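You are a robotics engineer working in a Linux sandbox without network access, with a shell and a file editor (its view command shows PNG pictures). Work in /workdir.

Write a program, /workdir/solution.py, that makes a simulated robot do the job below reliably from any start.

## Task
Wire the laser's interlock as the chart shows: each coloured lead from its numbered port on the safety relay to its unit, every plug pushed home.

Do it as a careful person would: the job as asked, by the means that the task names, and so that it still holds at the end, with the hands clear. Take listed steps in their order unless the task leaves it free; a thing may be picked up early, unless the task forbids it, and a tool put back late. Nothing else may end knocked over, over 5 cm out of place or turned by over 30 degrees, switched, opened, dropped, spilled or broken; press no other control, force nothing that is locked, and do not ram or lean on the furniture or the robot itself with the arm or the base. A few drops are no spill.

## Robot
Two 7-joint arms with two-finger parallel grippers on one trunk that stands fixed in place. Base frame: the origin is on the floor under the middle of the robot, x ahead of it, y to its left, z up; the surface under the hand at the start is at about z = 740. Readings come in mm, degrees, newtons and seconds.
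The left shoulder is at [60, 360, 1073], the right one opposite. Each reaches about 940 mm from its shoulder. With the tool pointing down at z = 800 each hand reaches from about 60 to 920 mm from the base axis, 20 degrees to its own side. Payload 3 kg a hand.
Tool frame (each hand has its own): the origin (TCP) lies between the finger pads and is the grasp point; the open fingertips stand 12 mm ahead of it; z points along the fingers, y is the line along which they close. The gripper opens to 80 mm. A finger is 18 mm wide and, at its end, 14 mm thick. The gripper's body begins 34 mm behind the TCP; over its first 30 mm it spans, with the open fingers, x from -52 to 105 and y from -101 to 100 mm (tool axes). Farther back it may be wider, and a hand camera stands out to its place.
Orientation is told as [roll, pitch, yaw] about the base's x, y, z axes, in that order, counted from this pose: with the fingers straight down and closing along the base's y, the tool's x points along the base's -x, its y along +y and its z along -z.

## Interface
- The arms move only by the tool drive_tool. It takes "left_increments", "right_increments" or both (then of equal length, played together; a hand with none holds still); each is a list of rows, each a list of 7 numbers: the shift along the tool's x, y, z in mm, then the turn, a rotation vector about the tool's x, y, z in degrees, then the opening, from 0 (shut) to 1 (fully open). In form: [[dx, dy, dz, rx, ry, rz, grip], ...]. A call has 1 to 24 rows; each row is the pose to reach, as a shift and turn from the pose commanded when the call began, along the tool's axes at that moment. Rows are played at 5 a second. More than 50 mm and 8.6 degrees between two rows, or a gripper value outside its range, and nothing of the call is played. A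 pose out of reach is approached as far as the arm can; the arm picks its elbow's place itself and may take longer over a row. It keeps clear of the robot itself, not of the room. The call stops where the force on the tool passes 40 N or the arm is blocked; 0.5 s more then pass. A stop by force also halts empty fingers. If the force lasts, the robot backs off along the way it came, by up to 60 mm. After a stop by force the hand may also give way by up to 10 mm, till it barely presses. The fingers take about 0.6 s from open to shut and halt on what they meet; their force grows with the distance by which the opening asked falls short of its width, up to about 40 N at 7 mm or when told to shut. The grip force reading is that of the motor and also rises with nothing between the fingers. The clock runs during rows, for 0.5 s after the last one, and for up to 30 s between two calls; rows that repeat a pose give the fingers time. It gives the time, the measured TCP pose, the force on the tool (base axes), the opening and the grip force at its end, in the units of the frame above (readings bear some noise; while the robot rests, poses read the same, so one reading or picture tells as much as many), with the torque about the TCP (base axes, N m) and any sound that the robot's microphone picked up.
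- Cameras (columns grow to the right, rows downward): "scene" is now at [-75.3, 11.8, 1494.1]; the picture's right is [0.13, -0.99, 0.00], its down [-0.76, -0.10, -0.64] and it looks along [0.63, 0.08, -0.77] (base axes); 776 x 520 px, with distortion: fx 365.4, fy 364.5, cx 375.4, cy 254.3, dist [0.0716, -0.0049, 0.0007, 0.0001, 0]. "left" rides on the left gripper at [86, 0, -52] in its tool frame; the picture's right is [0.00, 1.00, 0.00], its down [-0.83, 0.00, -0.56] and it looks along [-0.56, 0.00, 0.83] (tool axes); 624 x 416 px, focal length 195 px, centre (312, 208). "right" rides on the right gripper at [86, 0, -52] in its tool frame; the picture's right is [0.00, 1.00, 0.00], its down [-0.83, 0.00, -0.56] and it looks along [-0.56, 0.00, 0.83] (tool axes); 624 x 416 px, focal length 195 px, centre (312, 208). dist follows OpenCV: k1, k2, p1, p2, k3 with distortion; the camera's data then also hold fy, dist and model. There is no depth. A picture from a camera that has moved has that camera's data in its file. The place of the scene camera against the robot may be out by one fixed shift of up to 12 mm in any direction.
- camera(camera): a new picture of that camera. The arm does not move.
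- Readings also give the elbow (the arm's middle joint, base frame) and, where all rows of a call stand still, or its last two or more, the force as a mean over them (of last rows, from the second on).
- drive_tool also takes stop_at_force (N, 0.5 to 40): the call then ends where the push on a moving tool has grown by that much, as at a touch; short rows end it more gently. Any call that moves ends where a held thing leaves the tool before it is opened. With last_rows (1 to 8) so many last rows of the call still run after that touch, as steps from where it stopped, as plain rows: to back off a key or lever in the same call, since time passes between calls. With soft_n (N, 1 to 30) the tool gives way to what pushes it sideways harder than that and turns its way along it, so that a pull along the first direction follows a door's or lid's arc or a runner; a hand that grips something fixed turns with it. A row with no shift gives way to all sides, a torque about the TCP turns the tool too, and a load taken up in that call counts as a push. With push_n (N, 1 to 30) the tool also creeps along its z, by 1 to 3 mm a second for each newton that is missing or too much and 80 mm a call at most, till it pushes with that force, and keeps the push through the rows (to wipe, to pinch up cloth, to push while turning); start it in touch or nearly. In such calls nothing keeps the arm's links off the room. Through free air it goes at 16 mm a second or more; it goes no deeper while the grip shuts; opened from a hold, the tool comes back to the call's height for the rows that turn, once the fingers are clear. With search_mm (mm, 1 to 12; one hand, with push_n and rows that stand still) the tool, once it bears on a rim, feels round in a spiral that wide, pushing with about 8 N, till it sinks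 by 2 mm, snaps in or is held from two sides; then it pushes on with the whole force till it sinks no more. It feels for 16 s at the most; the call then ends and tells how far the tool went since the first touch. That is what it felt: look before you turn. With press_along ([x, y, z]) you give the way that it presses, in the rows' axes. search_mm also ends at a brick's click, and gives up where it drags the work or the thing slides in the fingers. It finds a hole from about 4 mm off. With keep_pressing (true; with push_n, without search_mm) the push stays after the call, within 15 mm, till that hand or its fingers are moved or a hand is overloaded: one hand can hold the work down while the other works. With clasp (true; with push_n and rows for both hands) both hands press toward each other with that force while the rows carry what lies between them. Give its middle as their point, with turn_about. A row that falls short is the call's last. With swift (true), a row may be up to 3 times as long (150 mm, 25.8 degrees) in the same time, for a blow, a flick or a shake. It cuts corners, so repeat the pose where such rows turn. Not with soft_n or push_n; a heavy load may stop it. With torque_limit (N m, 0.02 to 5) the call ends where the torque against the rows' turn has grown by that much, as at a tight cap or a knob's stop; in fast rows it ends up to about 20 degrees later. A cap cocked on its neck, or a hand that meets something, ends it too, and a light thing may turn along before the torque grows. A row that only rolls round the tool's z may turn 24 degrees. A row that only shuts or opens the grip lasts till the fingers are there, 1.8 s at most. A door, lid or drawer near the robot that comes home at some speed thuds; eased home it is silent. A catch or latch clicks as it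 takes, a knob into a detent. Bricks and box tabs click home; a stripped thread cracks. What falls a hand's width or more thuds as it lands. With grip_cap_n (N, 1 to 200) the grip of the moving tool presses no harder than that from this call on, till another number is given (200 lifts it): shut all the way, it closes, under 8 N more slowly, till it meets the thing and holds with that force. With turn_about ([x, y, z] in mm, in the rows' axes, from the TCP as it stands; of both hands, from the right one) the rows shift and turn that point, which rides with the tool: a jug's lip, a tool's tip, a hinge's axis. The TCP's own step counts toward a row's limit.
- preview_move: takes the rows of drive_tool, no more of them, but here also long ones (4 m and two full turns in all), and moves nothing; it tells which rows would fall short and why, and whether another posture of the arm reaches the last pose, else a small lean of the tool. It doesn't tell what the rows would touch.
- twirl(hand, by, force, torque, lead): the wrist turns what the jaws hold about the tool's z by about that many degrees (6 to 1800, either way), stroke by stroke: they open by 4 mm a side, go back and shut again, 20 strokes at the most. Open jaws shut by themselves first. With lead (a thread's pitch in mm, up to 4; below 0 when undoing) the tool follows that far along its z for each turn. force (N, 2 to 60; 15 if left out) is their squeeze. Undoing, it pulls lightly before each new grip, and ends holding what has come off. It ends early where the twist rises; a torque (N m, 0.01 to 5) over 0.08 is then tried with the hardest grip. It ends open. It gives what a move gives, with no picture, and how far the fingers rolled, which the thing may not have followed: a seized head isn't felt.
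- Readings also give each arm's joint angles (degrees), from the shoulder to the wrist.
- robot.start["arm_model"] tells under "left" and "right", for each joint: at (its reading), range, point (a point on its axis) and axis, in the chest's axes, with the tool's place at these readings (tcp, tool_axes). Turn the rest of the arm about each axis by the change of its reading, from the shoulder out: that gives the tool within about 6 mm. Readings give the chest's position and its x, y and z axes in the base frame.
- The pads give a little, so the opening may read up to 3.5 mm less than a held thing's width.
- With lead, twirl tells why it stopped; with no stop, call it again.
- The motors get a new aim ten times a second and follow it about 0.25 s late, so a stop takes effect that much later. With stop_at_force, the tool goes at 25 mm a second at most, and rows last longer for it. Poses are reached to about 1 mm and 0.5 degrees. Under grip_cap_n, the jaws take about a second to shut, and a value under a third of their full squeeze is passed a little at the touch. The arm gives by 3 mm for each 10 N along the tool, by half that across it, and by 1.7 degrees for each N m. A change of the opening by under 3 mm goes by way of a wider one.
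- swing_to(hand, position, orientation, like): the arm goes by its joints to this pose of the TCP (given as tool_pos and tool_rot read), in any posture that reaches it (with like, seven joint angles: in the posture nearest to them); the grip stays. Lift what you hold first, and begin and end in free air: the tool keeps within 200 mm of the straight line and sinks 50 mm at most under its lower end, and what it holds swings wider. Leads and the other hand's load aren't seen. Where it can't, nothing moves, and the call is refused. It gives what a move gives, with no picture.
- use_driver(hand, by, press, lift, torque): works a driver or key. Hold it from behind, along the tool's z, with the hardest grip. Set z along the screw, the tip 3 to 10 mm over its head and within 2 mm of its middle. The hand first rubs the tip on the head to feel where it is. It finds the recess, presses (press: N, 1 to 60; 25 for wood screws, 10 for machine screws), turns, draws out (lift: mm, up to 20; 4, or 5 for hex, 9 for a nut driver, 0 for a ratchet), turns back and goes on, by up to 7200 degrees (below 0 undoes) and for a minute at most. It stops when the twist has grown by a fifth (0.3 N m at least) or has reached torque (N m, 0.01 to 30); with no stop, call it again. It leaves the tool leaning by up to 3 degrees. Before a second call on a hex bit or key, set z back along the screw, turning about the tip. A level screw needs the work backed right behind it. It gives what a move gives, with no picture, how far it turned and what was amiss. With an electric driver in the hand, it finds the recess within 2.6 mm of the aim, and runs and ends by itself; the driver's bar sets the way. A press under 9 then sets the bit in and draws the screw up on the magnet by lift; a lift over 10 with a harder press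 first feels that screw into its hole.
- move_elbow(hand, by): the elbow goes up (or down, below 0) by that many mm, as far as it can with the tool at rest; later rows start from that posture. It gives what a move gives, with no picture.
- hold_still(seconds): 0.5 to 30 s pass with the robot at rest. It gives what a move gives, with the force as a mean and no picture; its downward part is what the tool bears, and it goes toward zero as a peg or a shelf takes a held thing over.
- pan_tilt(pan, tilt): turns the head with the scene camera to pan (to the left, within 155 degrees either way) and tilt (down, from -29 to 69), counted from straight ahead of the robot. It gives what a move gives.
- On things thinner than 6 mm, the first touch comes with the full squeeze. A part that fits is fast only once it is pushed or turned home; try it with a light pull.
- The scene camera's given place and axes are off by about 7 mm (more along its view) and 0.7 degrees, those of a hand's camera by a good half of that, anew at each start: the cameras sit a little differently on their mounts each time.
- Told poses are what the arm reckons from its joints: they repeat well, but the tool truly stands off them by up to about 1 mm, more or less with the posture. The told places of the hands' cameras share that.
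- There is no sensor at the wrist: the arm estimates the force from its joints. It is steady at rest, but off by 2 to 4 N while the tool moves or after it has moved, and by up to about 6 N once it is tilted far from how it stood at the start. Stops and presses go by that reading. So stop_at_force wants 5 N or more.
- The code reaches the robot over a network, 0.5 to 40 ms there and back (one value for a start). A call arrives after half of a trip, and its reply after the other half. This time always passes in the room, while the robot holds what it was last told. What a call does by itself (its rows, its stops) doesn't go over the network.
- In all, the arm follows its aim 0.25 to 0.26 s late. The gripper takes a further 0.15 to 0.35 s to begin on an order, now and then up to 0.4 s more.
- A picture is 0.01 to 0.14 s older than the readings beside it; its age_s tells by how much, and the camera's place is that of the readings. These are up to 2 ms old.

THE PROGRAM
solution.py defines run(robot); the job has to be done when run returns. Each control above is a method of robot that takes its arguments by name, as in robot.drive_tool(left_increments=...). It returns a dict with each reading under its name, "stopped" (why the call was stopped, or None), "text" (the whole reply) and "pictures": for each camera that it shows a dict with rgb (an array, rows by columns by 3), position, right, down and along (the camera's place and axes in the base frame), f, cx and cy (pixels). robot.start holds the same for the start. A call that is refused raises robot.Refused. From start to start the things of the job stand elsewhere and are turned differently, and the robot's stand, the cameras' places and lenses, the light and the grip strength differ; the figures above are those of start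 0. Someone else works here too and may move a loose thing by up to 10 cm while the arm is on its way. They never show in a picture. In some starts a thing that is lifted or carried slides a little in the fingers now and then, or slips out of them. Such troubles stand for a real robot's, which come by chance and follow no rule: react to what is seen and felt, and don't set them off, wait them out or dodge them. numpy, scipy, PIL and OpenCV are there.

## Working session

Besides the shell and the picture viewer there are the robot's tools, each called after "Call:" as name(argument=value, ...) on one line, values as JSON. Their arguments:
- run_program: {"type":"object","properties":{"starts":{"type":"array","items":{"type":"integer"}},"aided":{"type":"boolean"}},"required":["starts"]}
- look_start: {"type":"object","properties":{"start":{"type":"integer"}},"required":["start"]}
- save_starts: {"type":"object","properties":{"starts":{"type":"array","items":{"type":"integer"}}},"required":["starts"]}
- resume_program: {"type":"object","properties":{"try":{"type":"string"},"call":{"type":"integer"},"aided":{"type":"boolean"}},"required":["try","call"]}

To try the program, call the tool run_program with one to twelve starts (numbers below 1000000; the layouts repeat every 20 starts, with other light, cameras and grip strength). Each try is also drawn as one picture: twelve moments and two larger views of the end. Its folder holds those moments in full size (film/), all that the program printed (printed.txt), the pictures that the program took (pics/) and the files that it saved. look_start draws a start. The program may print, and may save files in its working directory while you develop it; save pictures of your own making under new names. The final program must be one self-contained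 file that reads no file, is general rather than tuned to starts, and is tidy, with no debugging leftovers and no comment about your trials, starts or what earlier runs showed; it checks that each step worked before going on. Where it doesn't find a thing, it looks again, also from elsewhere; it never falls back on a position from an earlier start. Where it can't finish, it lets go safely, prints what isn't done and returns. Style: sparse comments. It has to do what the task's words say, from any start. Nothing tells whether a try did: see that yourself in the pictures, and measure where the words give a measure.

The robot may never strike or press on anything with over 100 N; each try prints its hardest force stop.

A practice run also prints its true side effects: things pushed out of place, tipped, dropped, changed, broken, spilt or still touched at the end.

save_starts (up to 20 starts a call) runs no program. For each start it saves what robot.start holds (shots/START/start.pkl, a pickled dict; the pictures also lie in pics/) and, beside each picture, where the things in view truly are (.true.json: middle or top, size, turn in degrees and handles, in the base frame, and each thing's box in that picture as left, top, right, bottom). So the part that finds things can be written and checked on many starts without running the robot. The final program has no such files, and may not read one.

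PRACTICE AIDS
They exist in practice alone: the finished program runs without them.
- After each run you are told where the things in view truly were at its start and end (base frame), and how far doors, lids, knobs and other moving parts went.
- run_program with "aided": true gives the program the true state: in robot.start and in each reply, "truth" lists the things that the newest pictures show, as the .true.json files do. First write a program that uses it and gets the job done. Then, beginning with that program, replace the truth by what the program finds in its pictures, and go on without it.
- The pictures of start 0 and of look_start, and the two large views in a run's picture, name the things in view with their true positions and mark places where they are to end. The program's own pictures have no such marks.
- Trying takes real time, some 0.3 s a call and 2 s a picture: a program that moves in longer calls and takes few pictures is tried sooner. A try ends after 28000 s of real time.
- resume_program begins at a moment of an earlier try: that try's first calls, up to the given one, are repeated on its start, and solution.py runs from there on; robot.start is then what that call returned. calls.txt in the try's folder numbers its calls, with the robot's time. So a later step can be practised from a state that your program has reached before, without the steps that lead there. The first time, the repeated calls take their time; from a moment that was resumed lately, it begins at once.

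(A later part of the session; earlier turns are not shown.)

View /workdir/tmp/ov0.png

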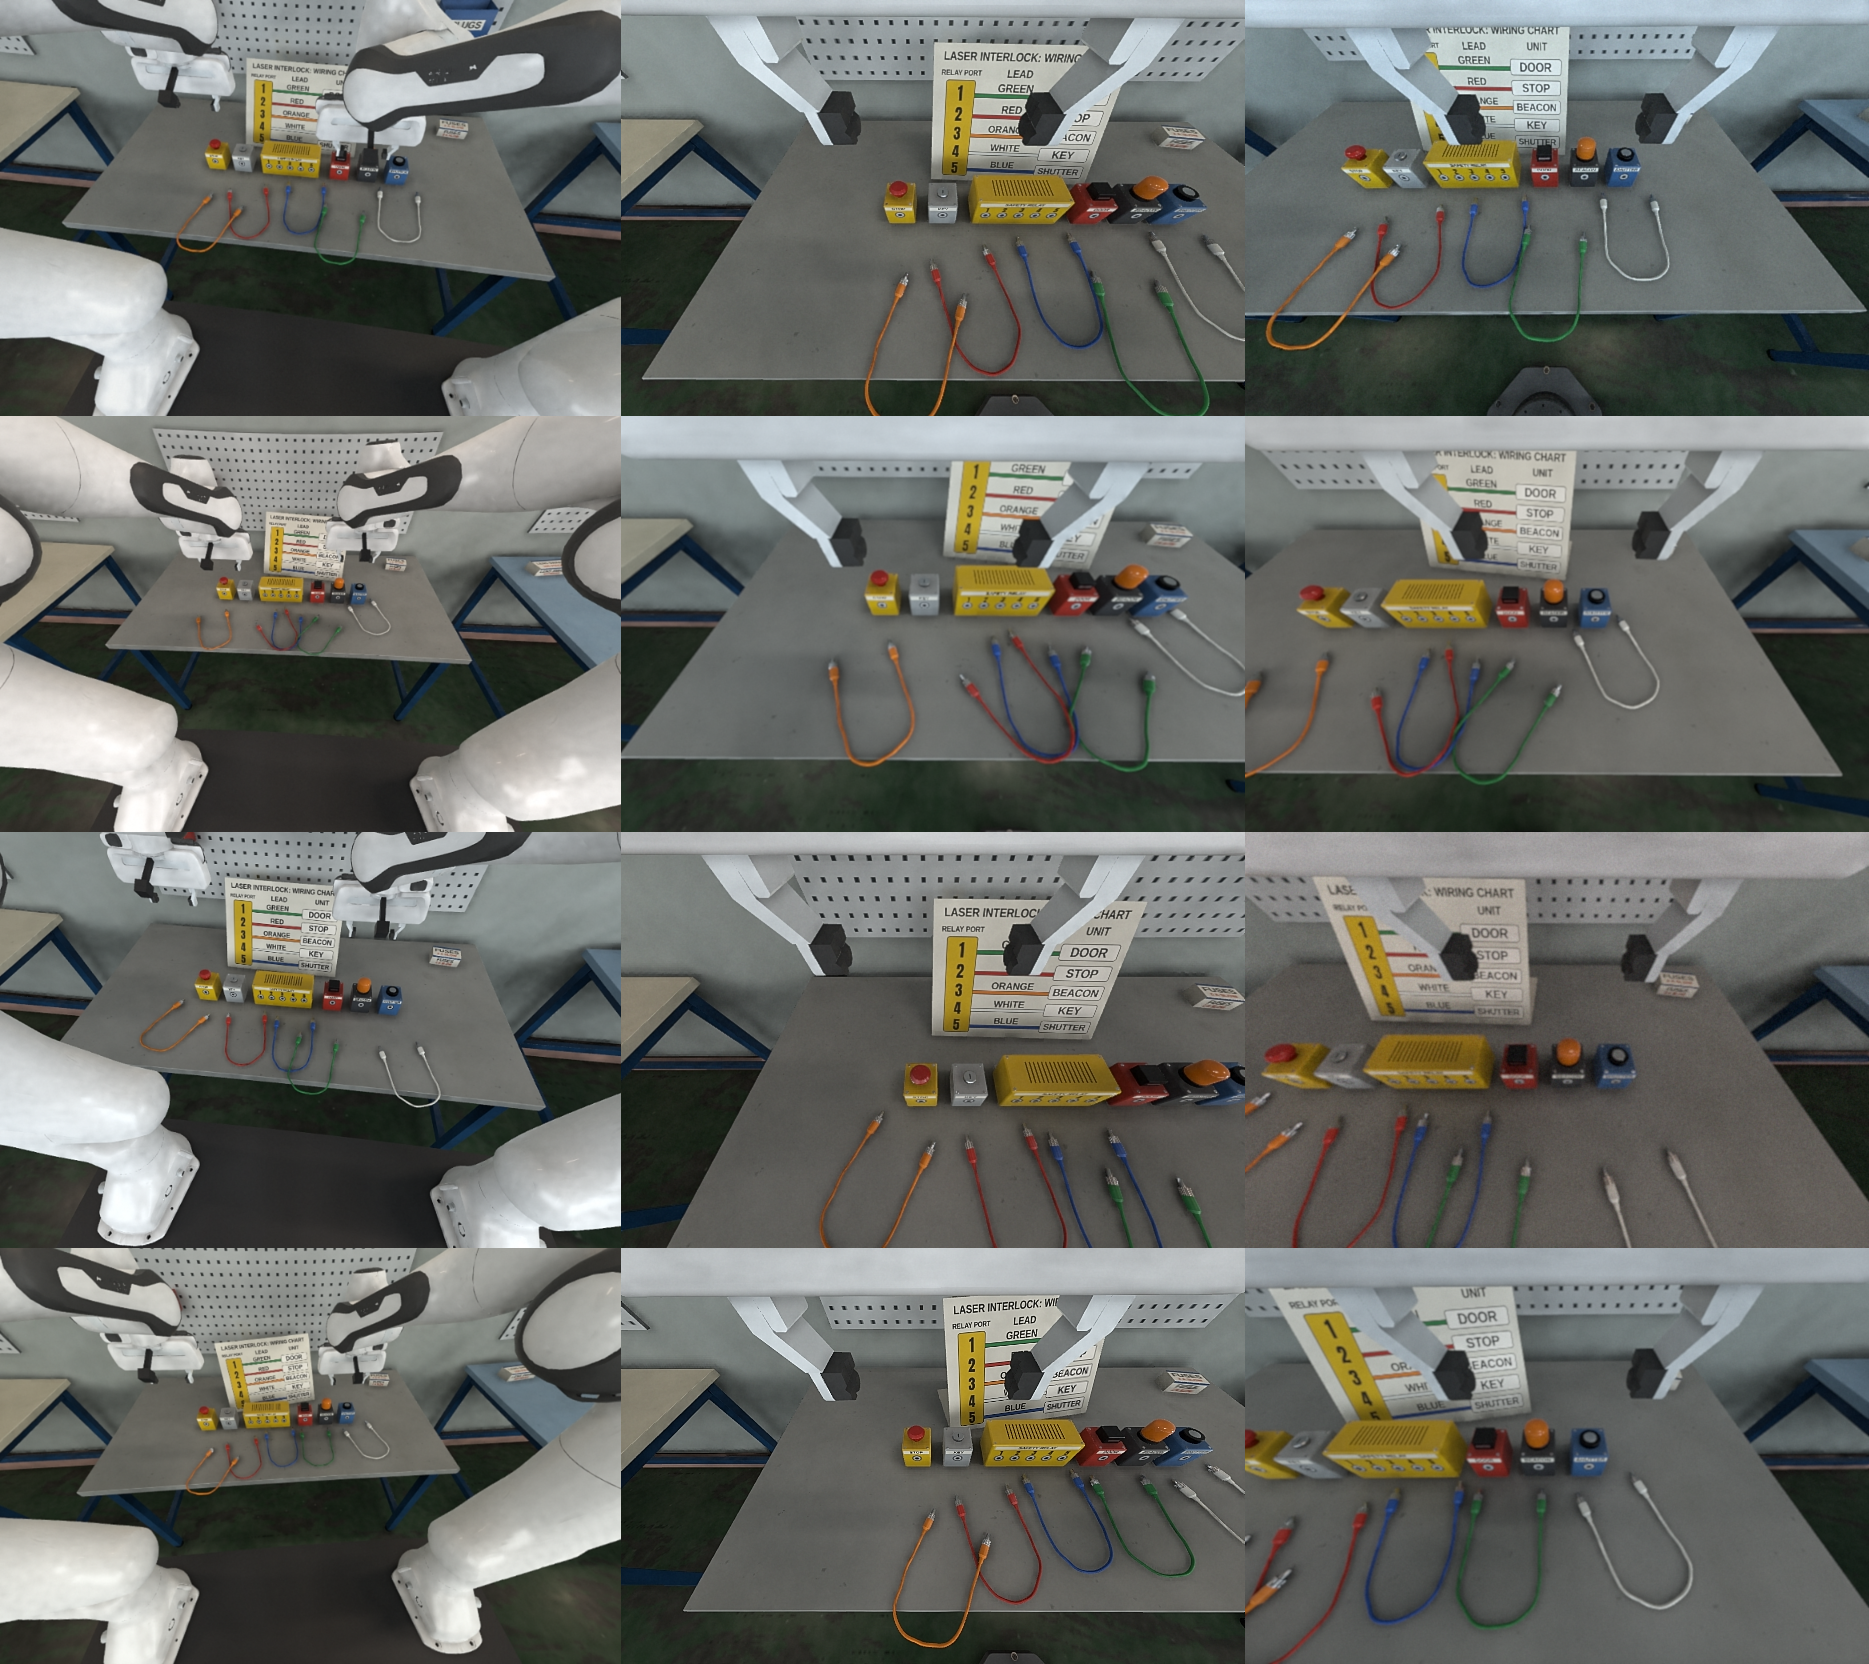

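View /workdir/tmp/ov1.png

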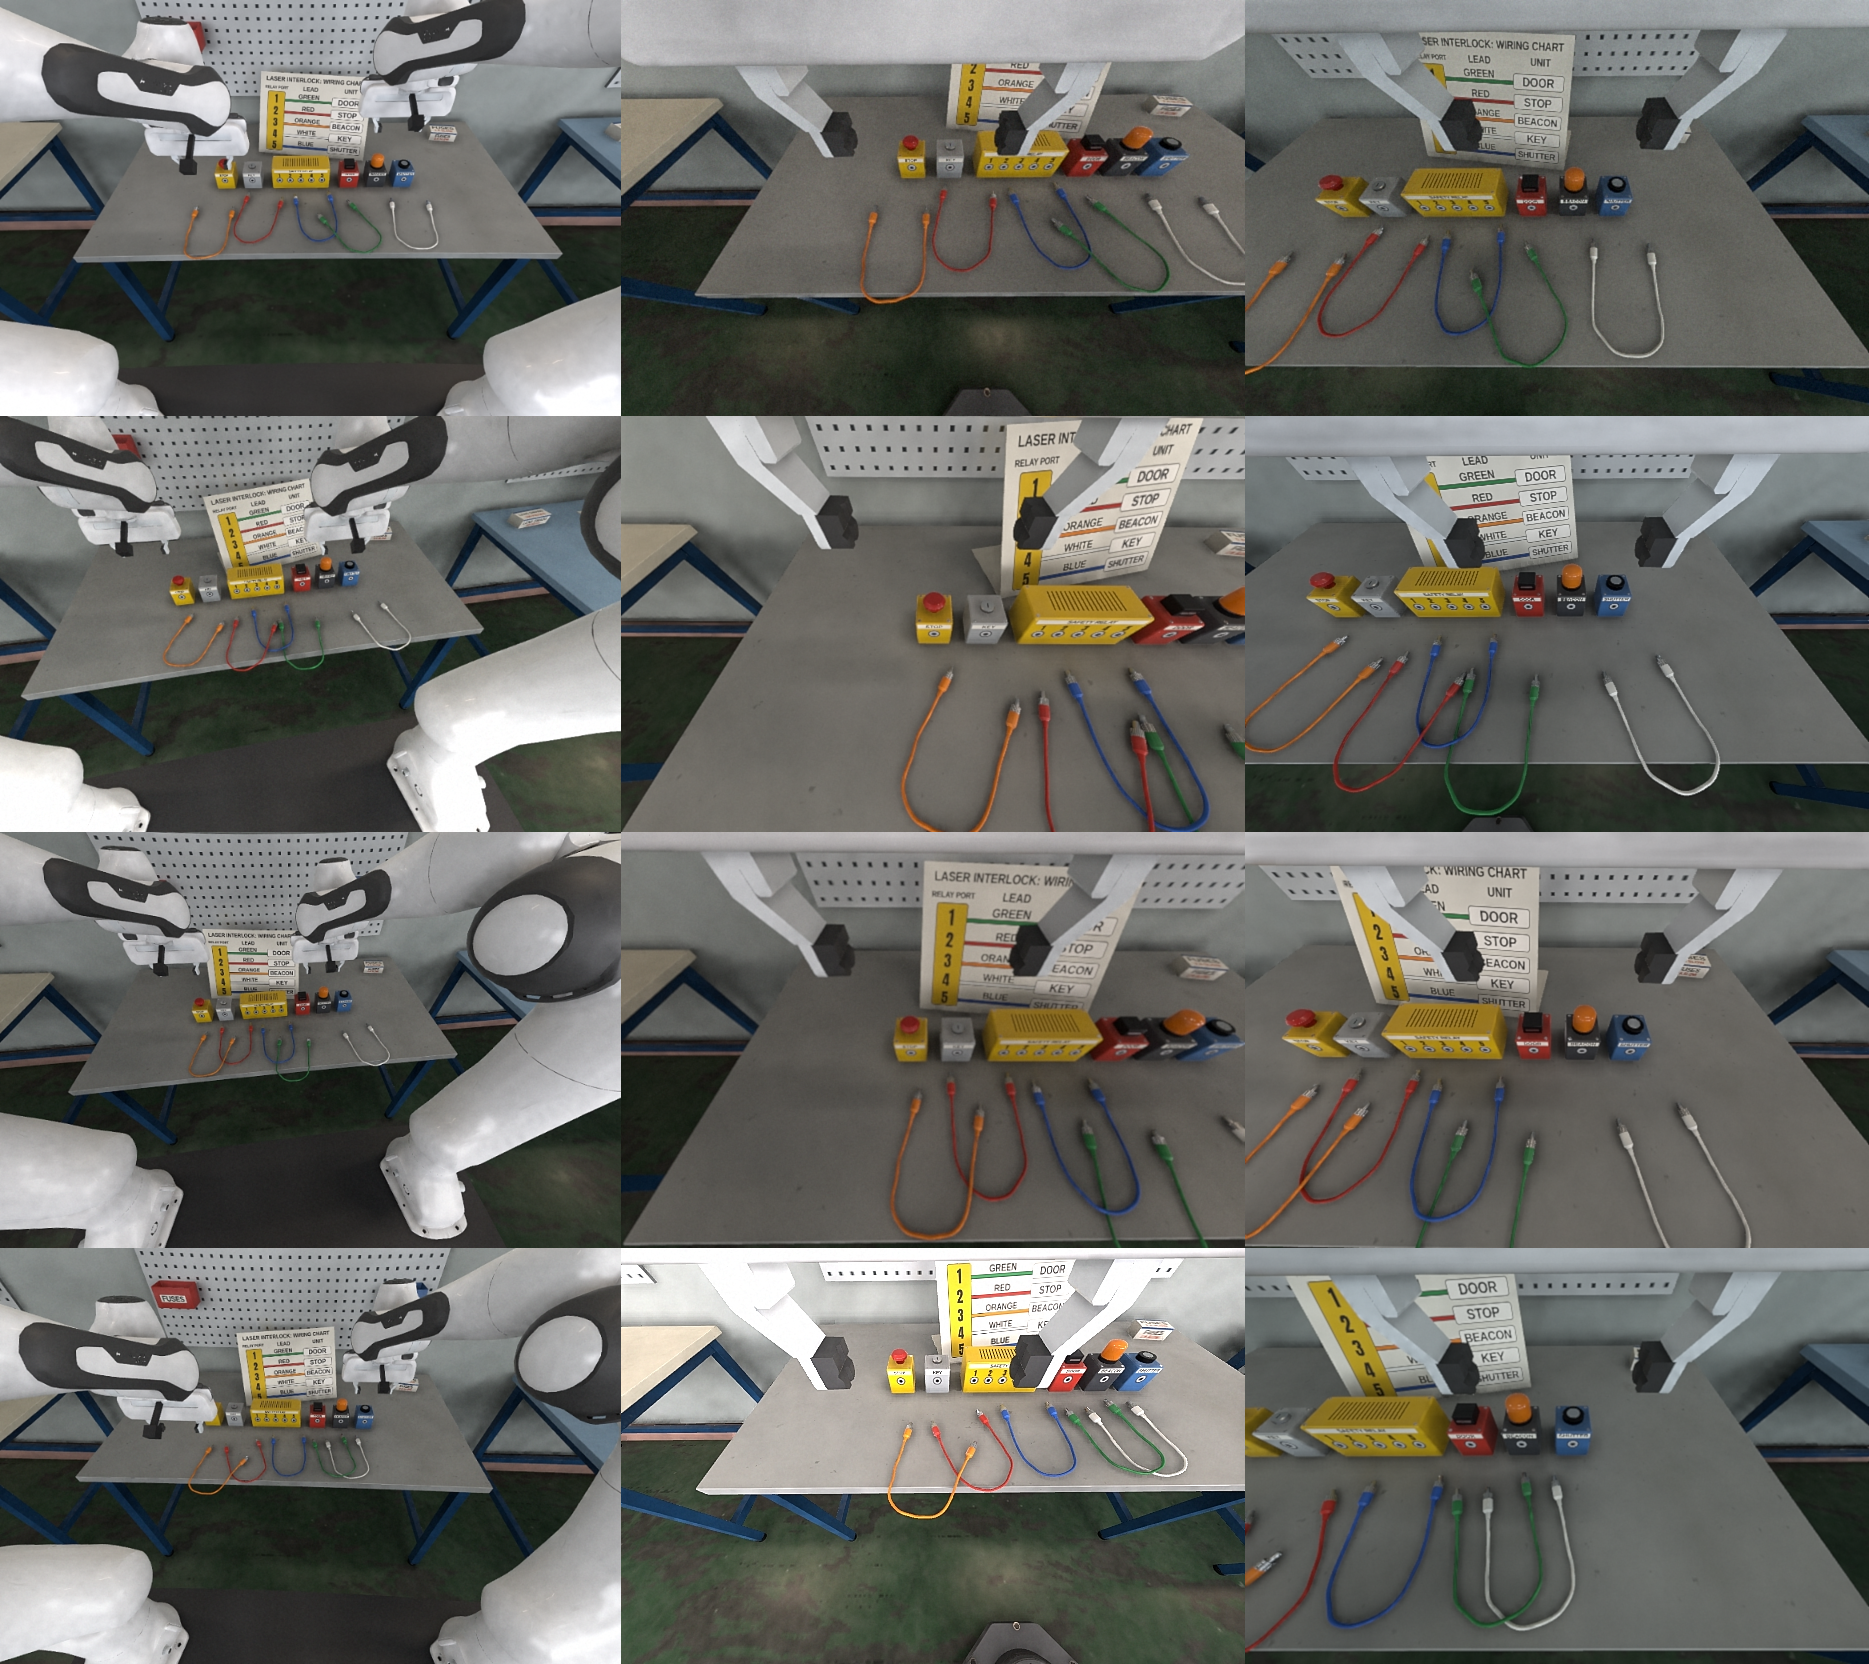

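View /workdir/tmp/ov2.png

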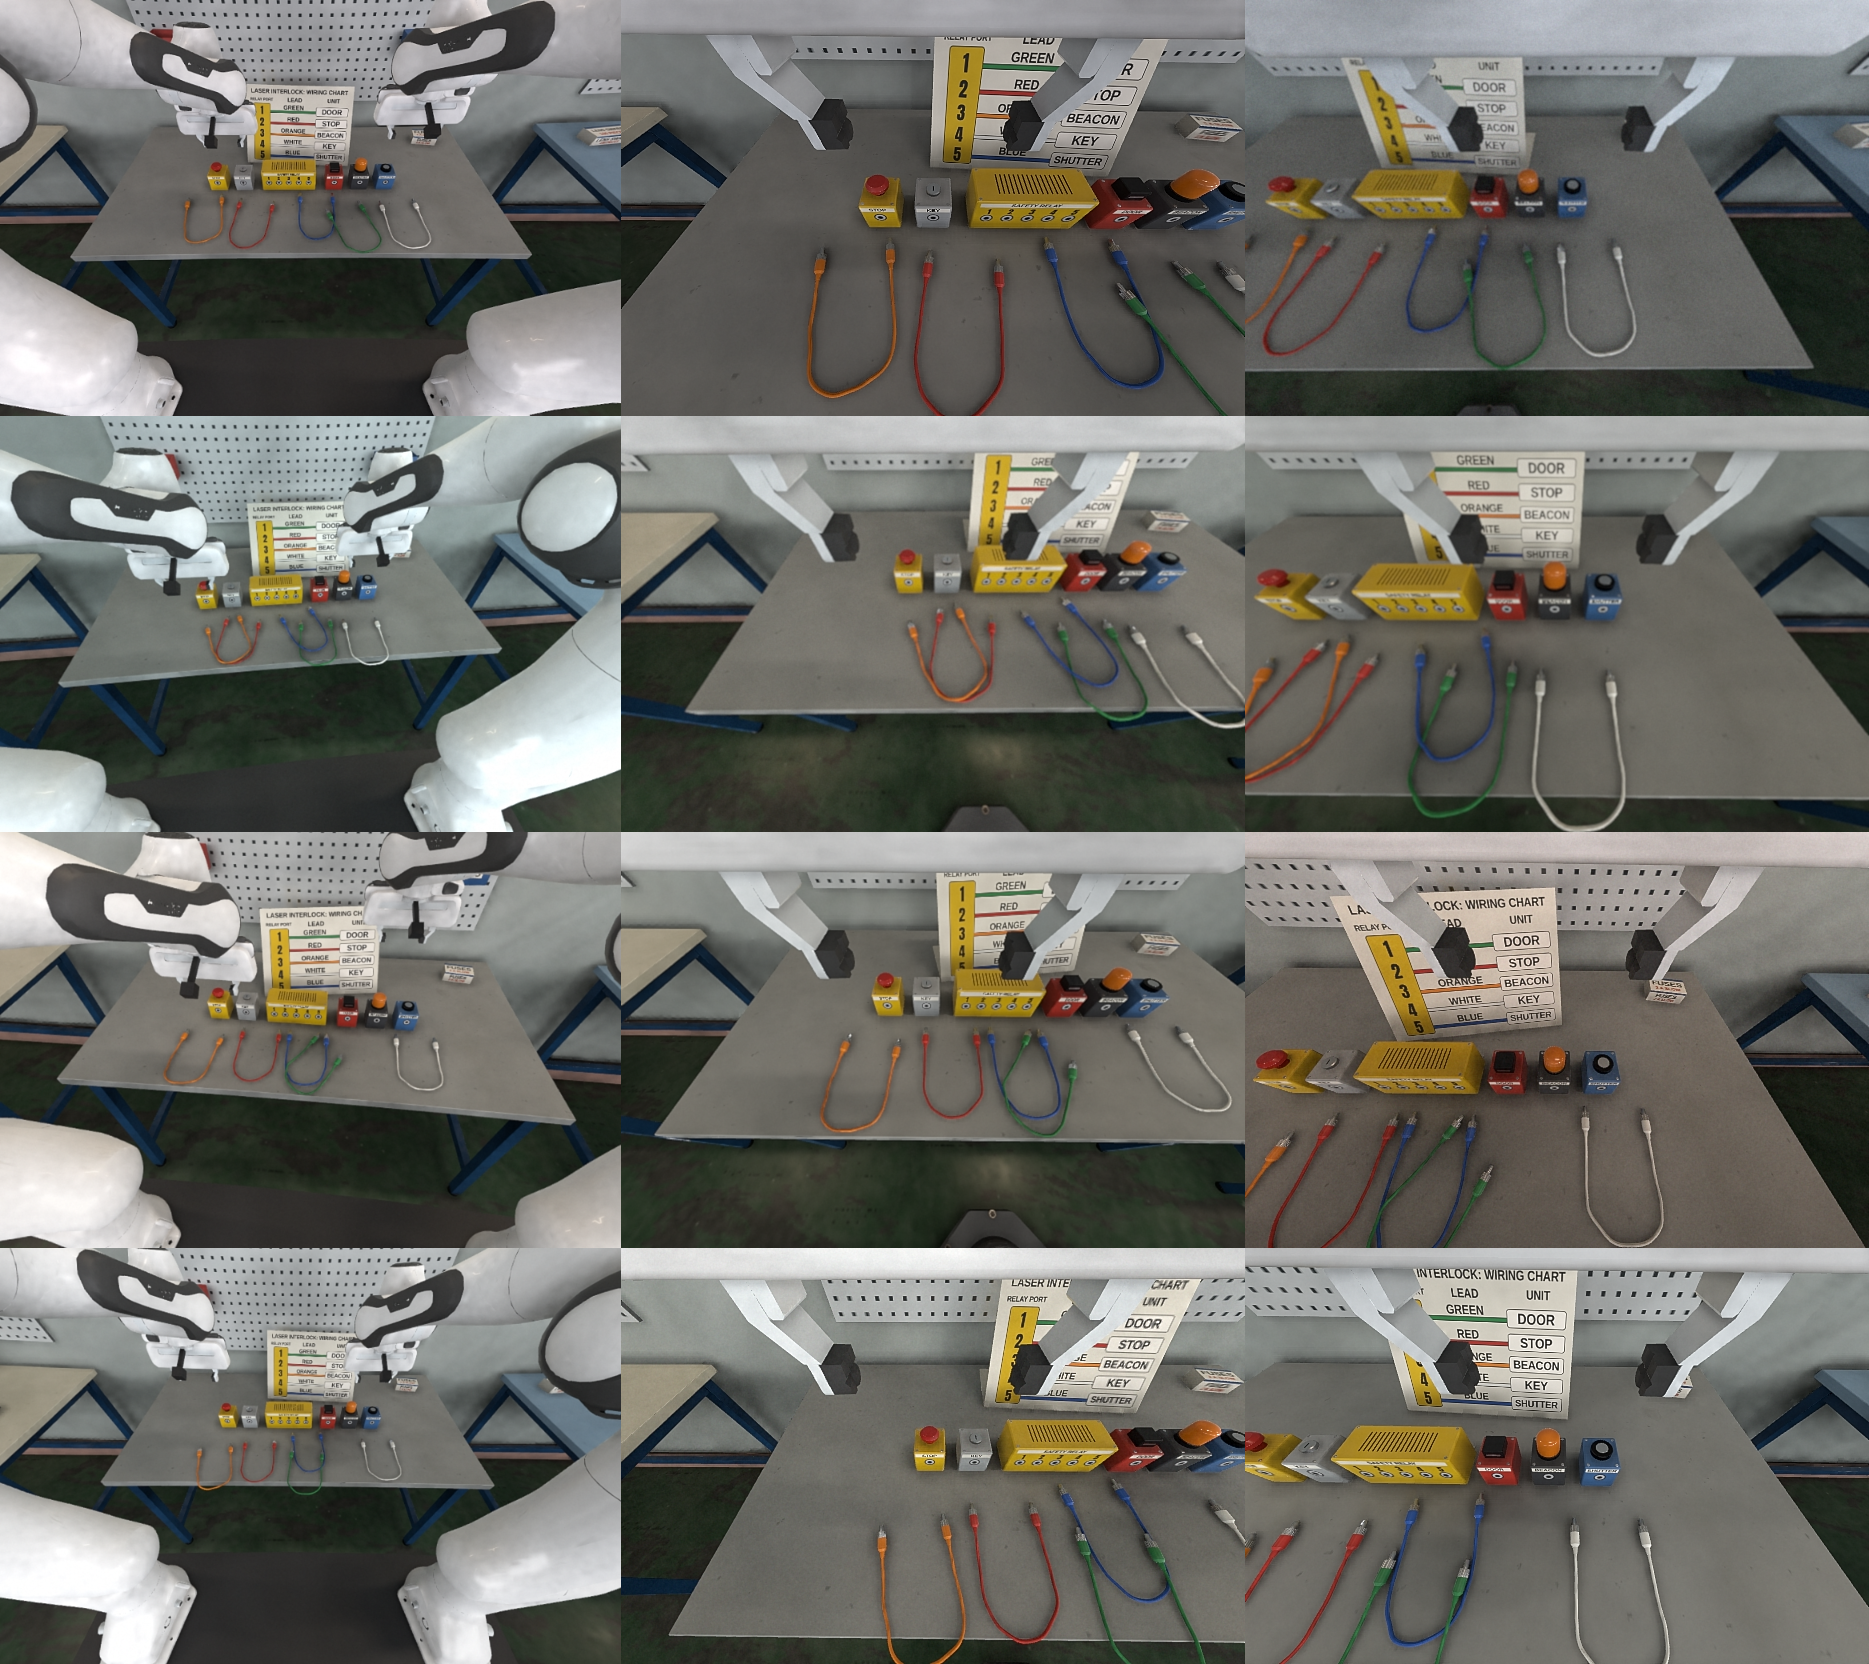

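View /workdir/tmp/ov3.png

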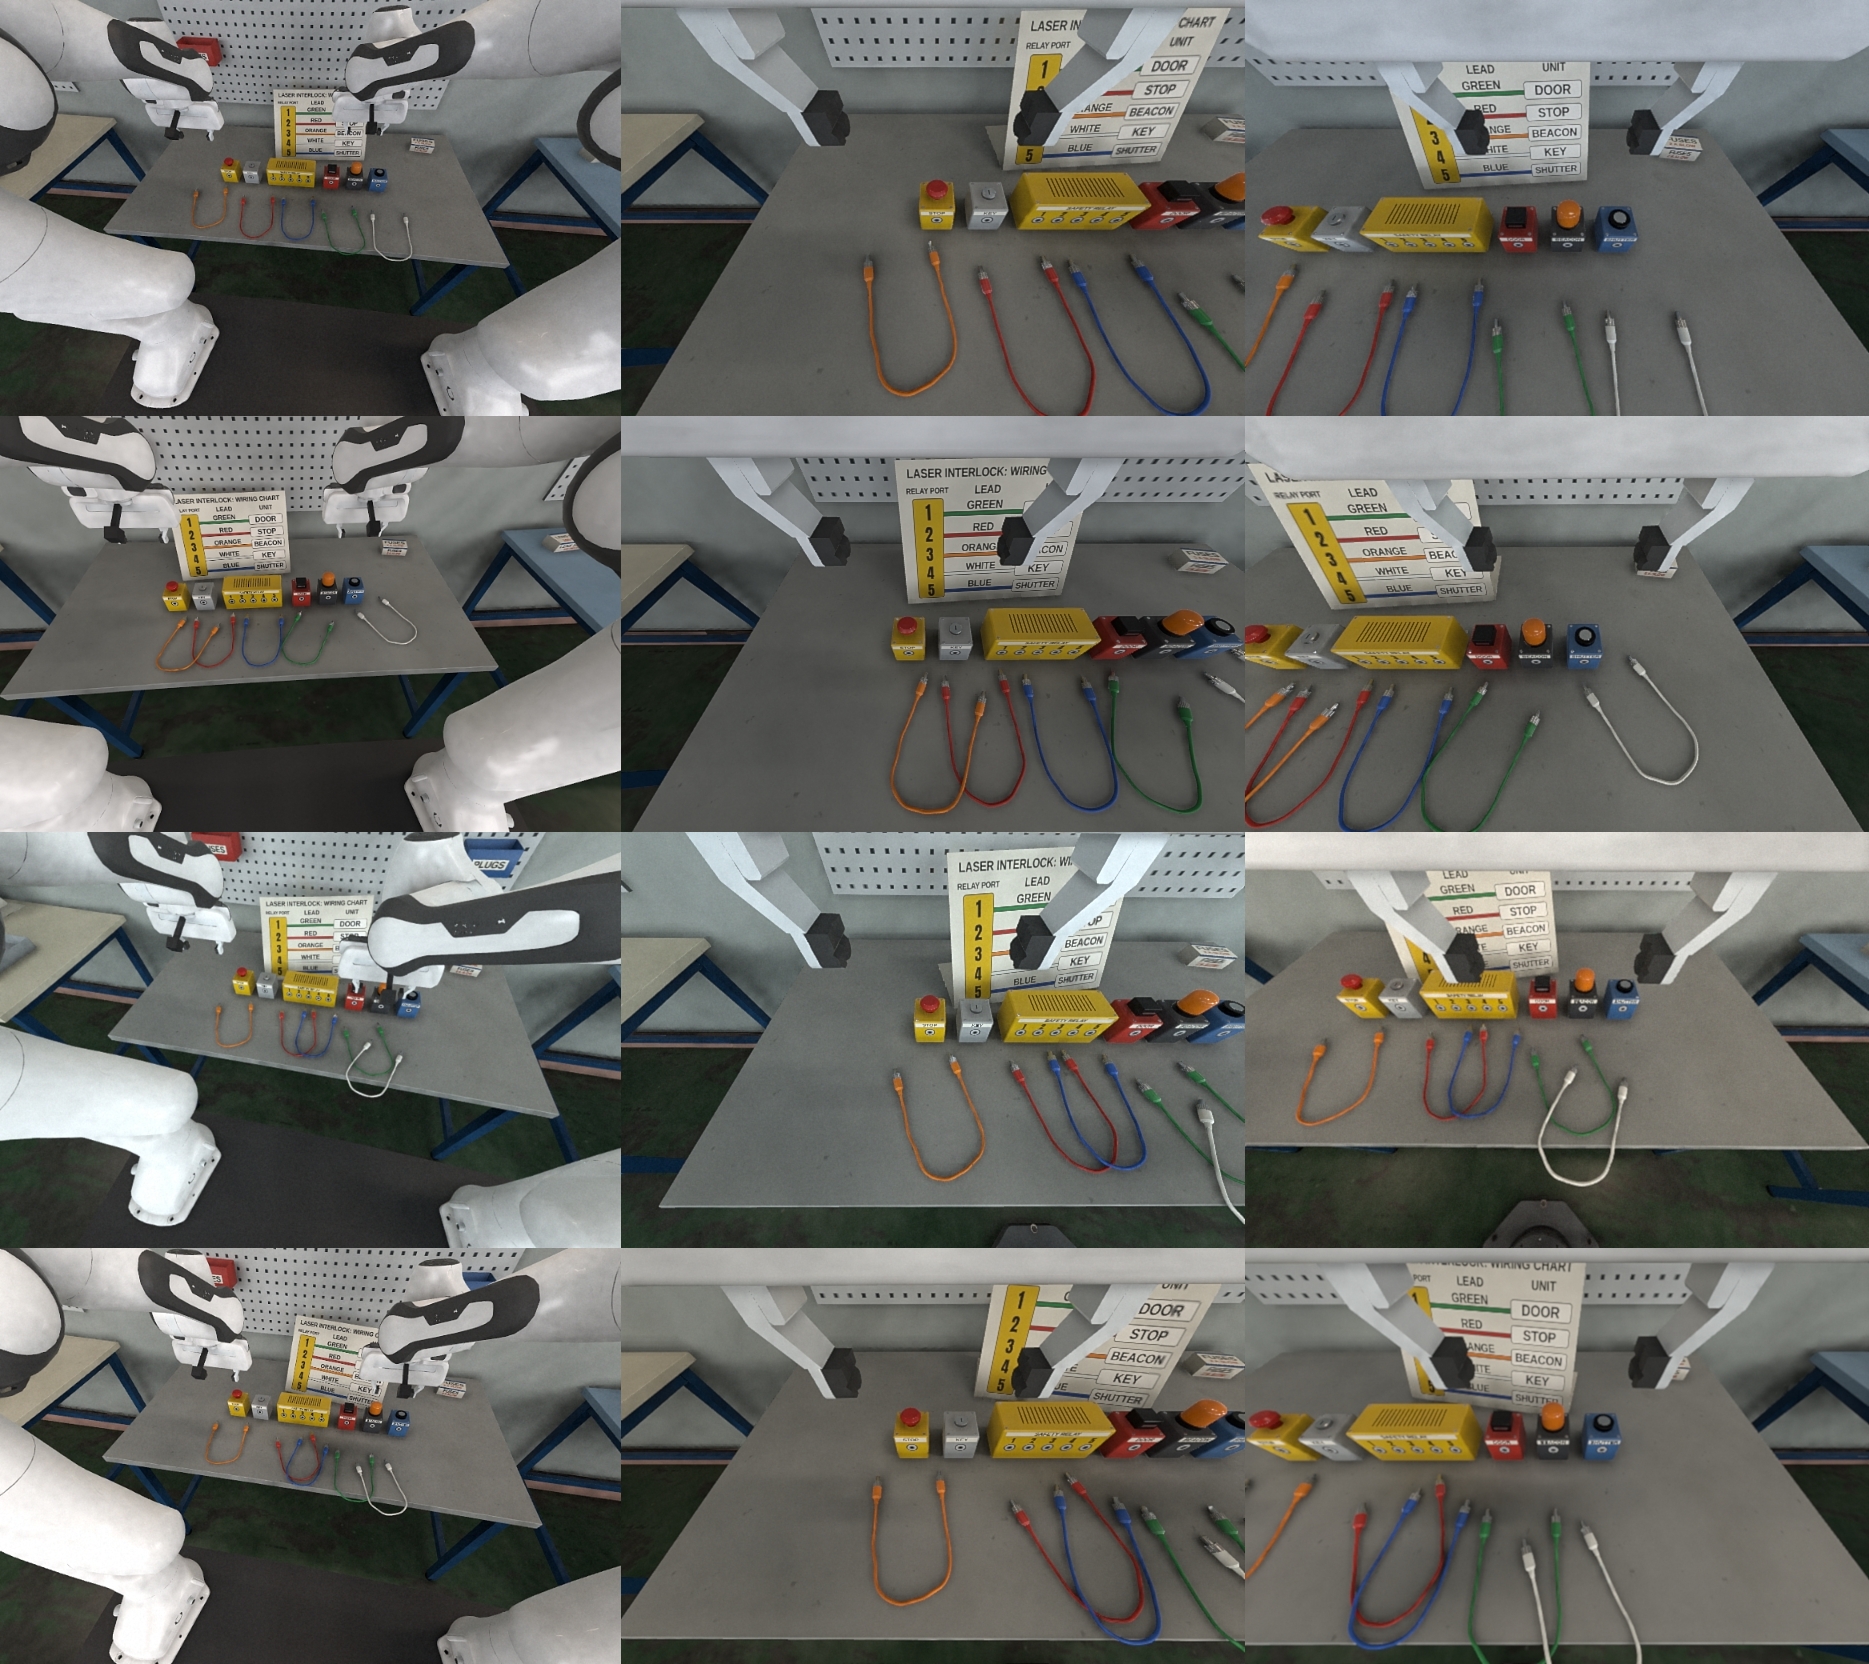

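View /workdir/tmp/ov4.png

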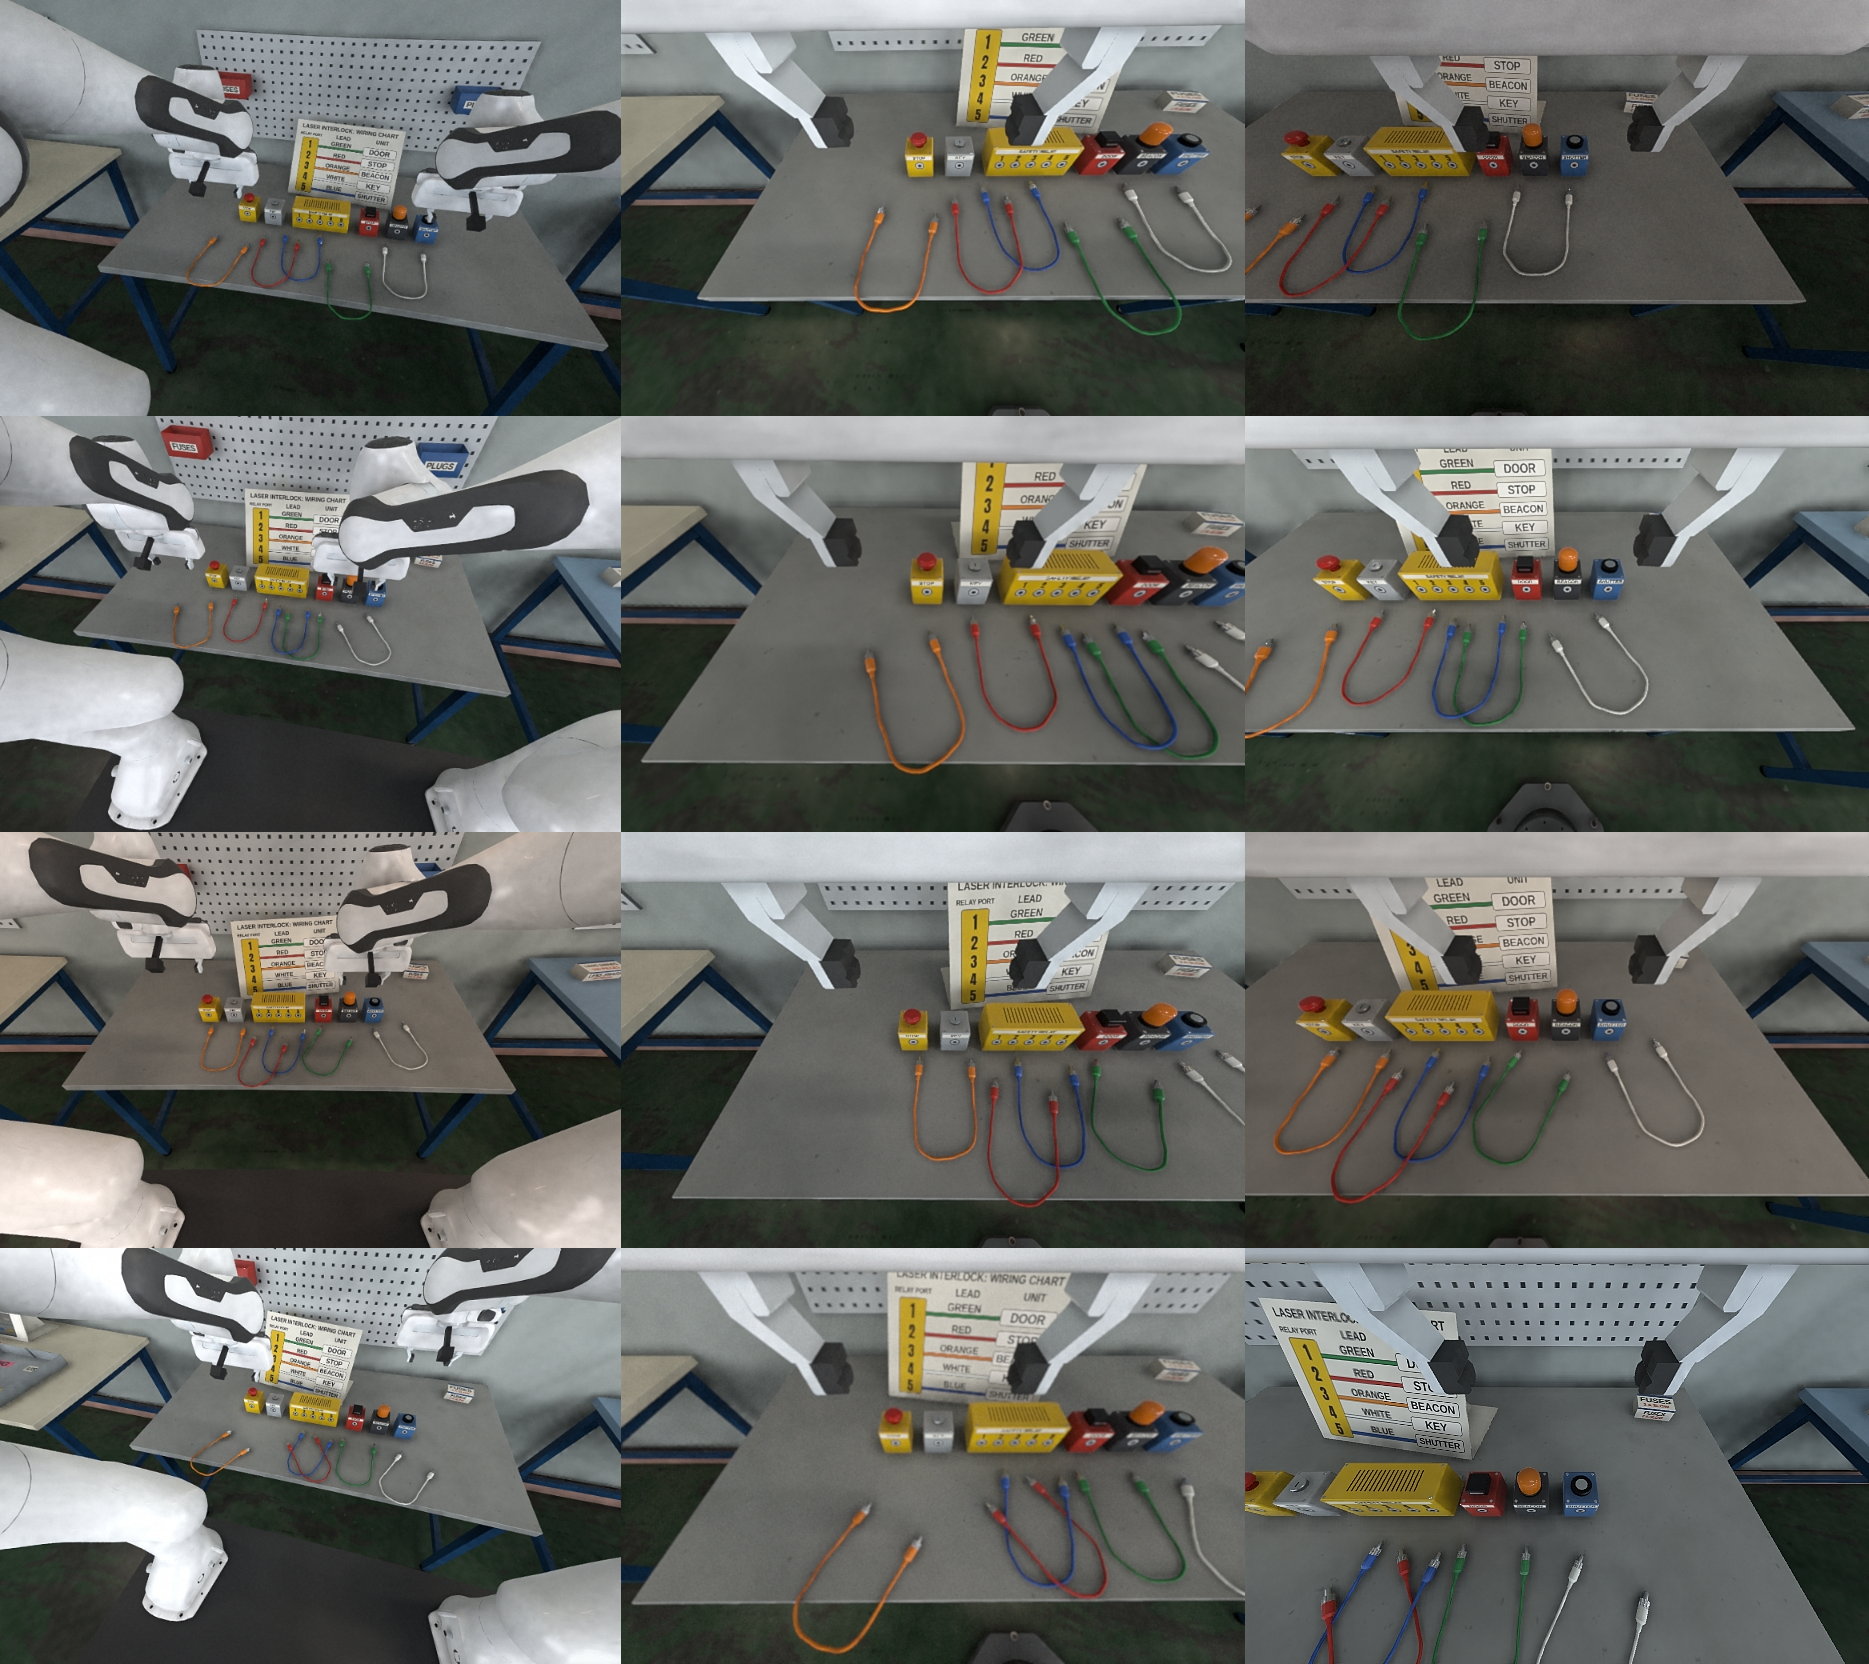

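```bash
cd /workdir; mkdir -p dev; cat > dev/base0.py <<'EOF'
import numpy as np, cv2, pickle
from scipy.spatial.transform import Rotation as Rot
R0=np.diag([-1.,1.,-1.])
def rpy(r,p,y): return Rot.from_euler('xyz',[r,p,y],degrees=True).as_matrix()@R0
class Arm:
    def __init__(s,robot,side):
        s.robot=robot; s.side=side; s.grip=1.0; s.read(robot.start); s.cp=s.p.copy(); s.cR=s.R.copy()
    def read(s,r):
        s.r=r; s.p=np.array(r[s.side+'_tool_pos'],float); s.R=rpy(*r[s.side+'_tool_rot']); s.F=np.array(r[s.side+'_contact_force']); s.gap=r[s.side+'_finger_gap']
    def go(s,p,R=None,grip=None,step=45,astep=8,hold=0,**kw):
        p=np.array(p,float); R=s.cR if R is None else R
        if grip is not None: s.grip=grip
        p0,Ra=s.cp,s.cR
        rv=Rot.from_matrix(Ra.T@R).as_rotvec()
        n=max(1,int(np.ceil(max(np.linalg.norm(p-p0)/step,np.degrees(np.linalg.norm(rv))/astep))))
        poses=[(p0+(p-p0)*k/n,Ra@Rot.from_rotvec(rv*k/n).as_matrix()) for k in range(1,n+1)]
        poses+=[poses[-1]]*hold
        while poses:
            ch,poses=poses[:24],poses[24:]
            rows=[[*(s.cR.T@(q-s.cp)),*Rot.from_matrix(s.cR.T@Q).as_rotvec(degrees=True),s.grip] for q,Q in ch]
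            r=s.robot.drive_tool(**{s.side+'_increments':[[float(v) for v in x] for x in rows]},**kw)
            s.read(r); s.cp,s.cR=ch[-1]
            if r['stopped'] or 'push_n' in kw:
                s.cp,s.cR=s.p.copy(),s.R.copy(); break
        return r
LOG=[]
def shot(robot,cam,tag=''):
    r=robot.camera(camera=cam); LOG.append((tag,cam,r)); pickle.dump(LOG,open('log.pkl','wb')); return r['pictures'][cam]
EOF
cat dev/base0.py > solution.py; cat >> solution.py <<'EOF'
def run(robot):
    L=Arm(robot,'left'); R=Arm(robot,'right')
    r=L.go([450,450,1050]); print(r['text'], r.keys(), r['pictures'].keys())
    for p,o in [([560,100,900],(0,0,0)),([590,100,860],(0,-25,0)),([590,120,830],(0,-25,0)),([590,220,830],(0,-25,0)),([590,0,830],(0,-25,0)),([590,-100,830],(0,-25,0)),([590,-165,790],(0,0,0)),([590,-165,770],(0,0,0)),([590,80,790],(0,0,0))]:
        if p[2]<800: R.go([R.cp[0],R.cp[1],830])
        r=R.go(p,rpy(*o)); print(p,o,R.p,r['right_tool_rot'],R.F,r['stopped'],r['time_s'])
        shot(robot,'right')
    R.go([560,-300,1000]); shot(robot,'scene')
EOF
```

```text
(no output)
```

Call:
run_program(starts=[0], aided=true)

```text
start 0: the program ran to its end; ended at 20 s after 24 calls; force stops 0; side effects: none; picture: runs/002_start0/film.png
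truly, at the start (base frame, mm): green lead middle [382.0, -32.0, 743.0]; green plug middle [502.0, 11.0, 747.0], turned -98.0 degrees; green plug middle [485.0, -107.0, 747.0], turned -98.0 degrees; red lead middle [435.0, 242.0, 743.0]; red plug middle [527.0, 331.0, 747.0], turned -74.0 degrees; red plug middle [561.0, 216.0, 747.0], turned -74.0 degrees; orange lead middle [372.0, 377.0, 742.0]; orange plug middle [499.0, 397.0, 747.0], turned -109.0 degrees; orange plug middle [460.0, 284.0, 747.0], turned -109.0 degrees; white lead middle [476.0, -218.0, 743.0]; white plug middle [593.0, -165.0, 747.0], turned -93.0 degrees; white plug middle [586.0, -285.0, 747.0], turned -93.0 degrees; blue lead middle [471.0, 79.0, 743.0]; blue plug middle [580.0, 142.0, 747.0], turned -86.0 degrees; blue plug middle [589.0, 23.0, 747.0], turned -86.0 degrees
truly, at the end (base frame, mm): green lead middle [382.0, -32.0, 743.0]; green plug middle [502.0, 11.0, 747.0], turned -98.0 degrees; green plug middle [485.0, -107.0, 747.0], turned -98.0 degrees; red lead middle [435.0, 242.0, 743.0]; red plug middle [527.0, 331.0, 747.0], turned -74.0 degrees; red plug middle [561.0, 216.0, 747.0], turned -74.0 degrees; orange lead middle [372.0, 377.0, 742.0]; orange plug middle [499.0, 397.0, 747.0], turned -109.0 degrees; orange plug middle [460.0, 284.0, 747.0], turned -109.0 degrees; white lead middle [476.0, -218.0, 743.0]; white plug middle [593.0, -165.0, 747.0], turned -93.0 degrees; white plug middle [586.0, -285.0, 747.0], turned -93.0 degrees; blue lead middle [471.0, 79.0, 743.0]; blue plug middle [580.0, 142.0, 747.0], turned -86.0 degrees; blue plug middle [589.0, 23.0, 747.0], turned -86.0 degrees
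time_s: 2.1
left_tool_pos: [450.7, 449.2, 1050.5]
left_tool_rot: [0.0, 0.0, 0.0]
left_contact_force: [-0.5, -2.2, -0.3]
left_wrist_torque: [0.33, -0.03, -0.01]
left_finger_gap: 80.0
left_grasp_force: 0.2
left_joint angles: [-4.7, -24.6, -7.8, 146.9, -3.9, 57.5, -9.7]
left_elbow: [2.1, 367.1, 1394.1]
right_tool_pos: [406.9, -56.0, 1075.2]
right_tool_rot: [0.0, 0.0, 0.0]
right_contact_force: [-0.1, -0.6, -0.2]
right_wrist_torque: [0.01, -0.11, 0.03]
right_finger_gap: 80.0
right_grasp_force: 0.0
right_joint angles: [31.5, -15.1, 9.2, 134.4, 2.7, 60.5, 39.1]
right_elbow: [49.9, -351.1, 1399.0]
left joints allow a turn about the tool's z of: [240.0, -180.0]
chest position: [0.1, -0.3, 1072.9]
chest axes: [[1.0, 0.0, 0.0], [0.0, 1.0, 0.0], [0.0, 0.0, 1.0]]
head pan, tilt: [7.6, 50.4] dict_keys(['stopped', 'text', 'time_s', 'left_tool_pos', 'left_tool_rot', 'left_contact_force', 'left_wrist_torque', 'left_finger_gap', 'left_grasp_force', 'left_joint angles', 'left_elbow', 'right_tool_pos', 'right_tool_rot', 'right_contact_force', 'right_wrist_torque', 'right_finger_gap', 'right_grasp_force', 'right_joint angles', 'right_elbow', "left joints allow a turn about the tool's z of", 'chest position', 'chest axes', 'head pan, tilt', 'truth', 'pictures']) dict_keys([])
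[560, 100, 900] (0, 0, 0) [559.7 100.  900.3] [-0.1, 0.1, 0.0] [0.6 1.  0.3] None 4.0
[590, 100, 860] (0, -25, 0) [590.3  99.9 860.1] [0.0, -25.1, 0.0] [-0.9 -1.3  1.4] None 5.5
[590, 120, 830] (0, -25, 0) [590.1 120.4 830.4] [0.0, -25.1, 0.1] [-2.4  0.   0.5] None 6.5
[590, 220, 830] (0, -25, 0) [589.9 218.9 830.1] [-0.1, -25.0, 0.0] [-1.1 -1.8  0.6] None 7.7
[590, 0, 830] (0, -25, 0) [5.891e+02 8.000e-01 8.299e+02] [0.3, -25.2, 0.1] [-2.3 -0.4  0.7] None 9.2
[590, -100, 830] (0, -25, 0) [589.4 -99.6 829.9] [0.2, -25.2, 0.1] [-1.6 -1.6  0.2] None 10.4
[590, -165, 790] (0, 0, 0) [ 589.5 -164.9  790.1] [0.0, 0.1, 0.0] [-0.3  0.7  0. ] None 12.5
[590, -165, 770] (0, 0, 0) [ 589.5 -165.1  770. ] [0.1, 0.1, 0.0] [-0.3  0.2  0.9] None 14.3
[590, 80, 790] (0, 0, 0) [590.8  79.9 790.4] [-0.2, 0.1, 0.0] [ 0.6  0.  -0.8] None 17.0
```

```bash
cd /workdir; ls runs/002_start0 runs/002_start0/*/; cat runs/002_start0/calls.txt | cut -c1-200 | head -8; python3 -c "
import pickle,cv2,numpy as np
L=pickle.load(open('runs/002_start0/log.pkl','rb'))
ims=[r['pictures'][c]['rgb'][::-1,::-1] for t,c,r in L[:9]]
cv2.imwrite('tmp/a.png',np.vstack([np.hstack(ims[i:i+3]) for i in (0,3,6)])[:,:,::-1])
"
```

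```text
runs/002_start0:
calls.txt
film
film.png
log.pkl
pics
printed.txt
solution.py

runs/002_start0/film/:
00_0s.png
01_0s.png
02_6s.png
03_6s.png
04_11s.png
05_11s.png
06_17s.png
07_17s.png
08_20s.png
09_20s.png
10_20s.png
11_20s.png

runs/002_start0/pics/:
000_left.json
000_left.png
000_right.json
000_right.png
000_scene.json
000_scene.png
003_right.json
003_right.png
006_right.json
006_right.png
008_right.json
008_right.png
010_right.json
010_right.png
012_right.json
012_right.png
014_right.json
014_right.png
018_right.json
018_right.png
021_right.json
021_right.png
025_right.json
025_right.png
027_scene.json
027_scene.png
1 2.1 s drive_tool
2 4.0 s drive_tool
3 4.1 s camera
4 5.5 s drive_tool
5 5.5 s camera
6 6.5 s drive_tool
7 6.5 s camera
8 7.7 s drive_tool
```

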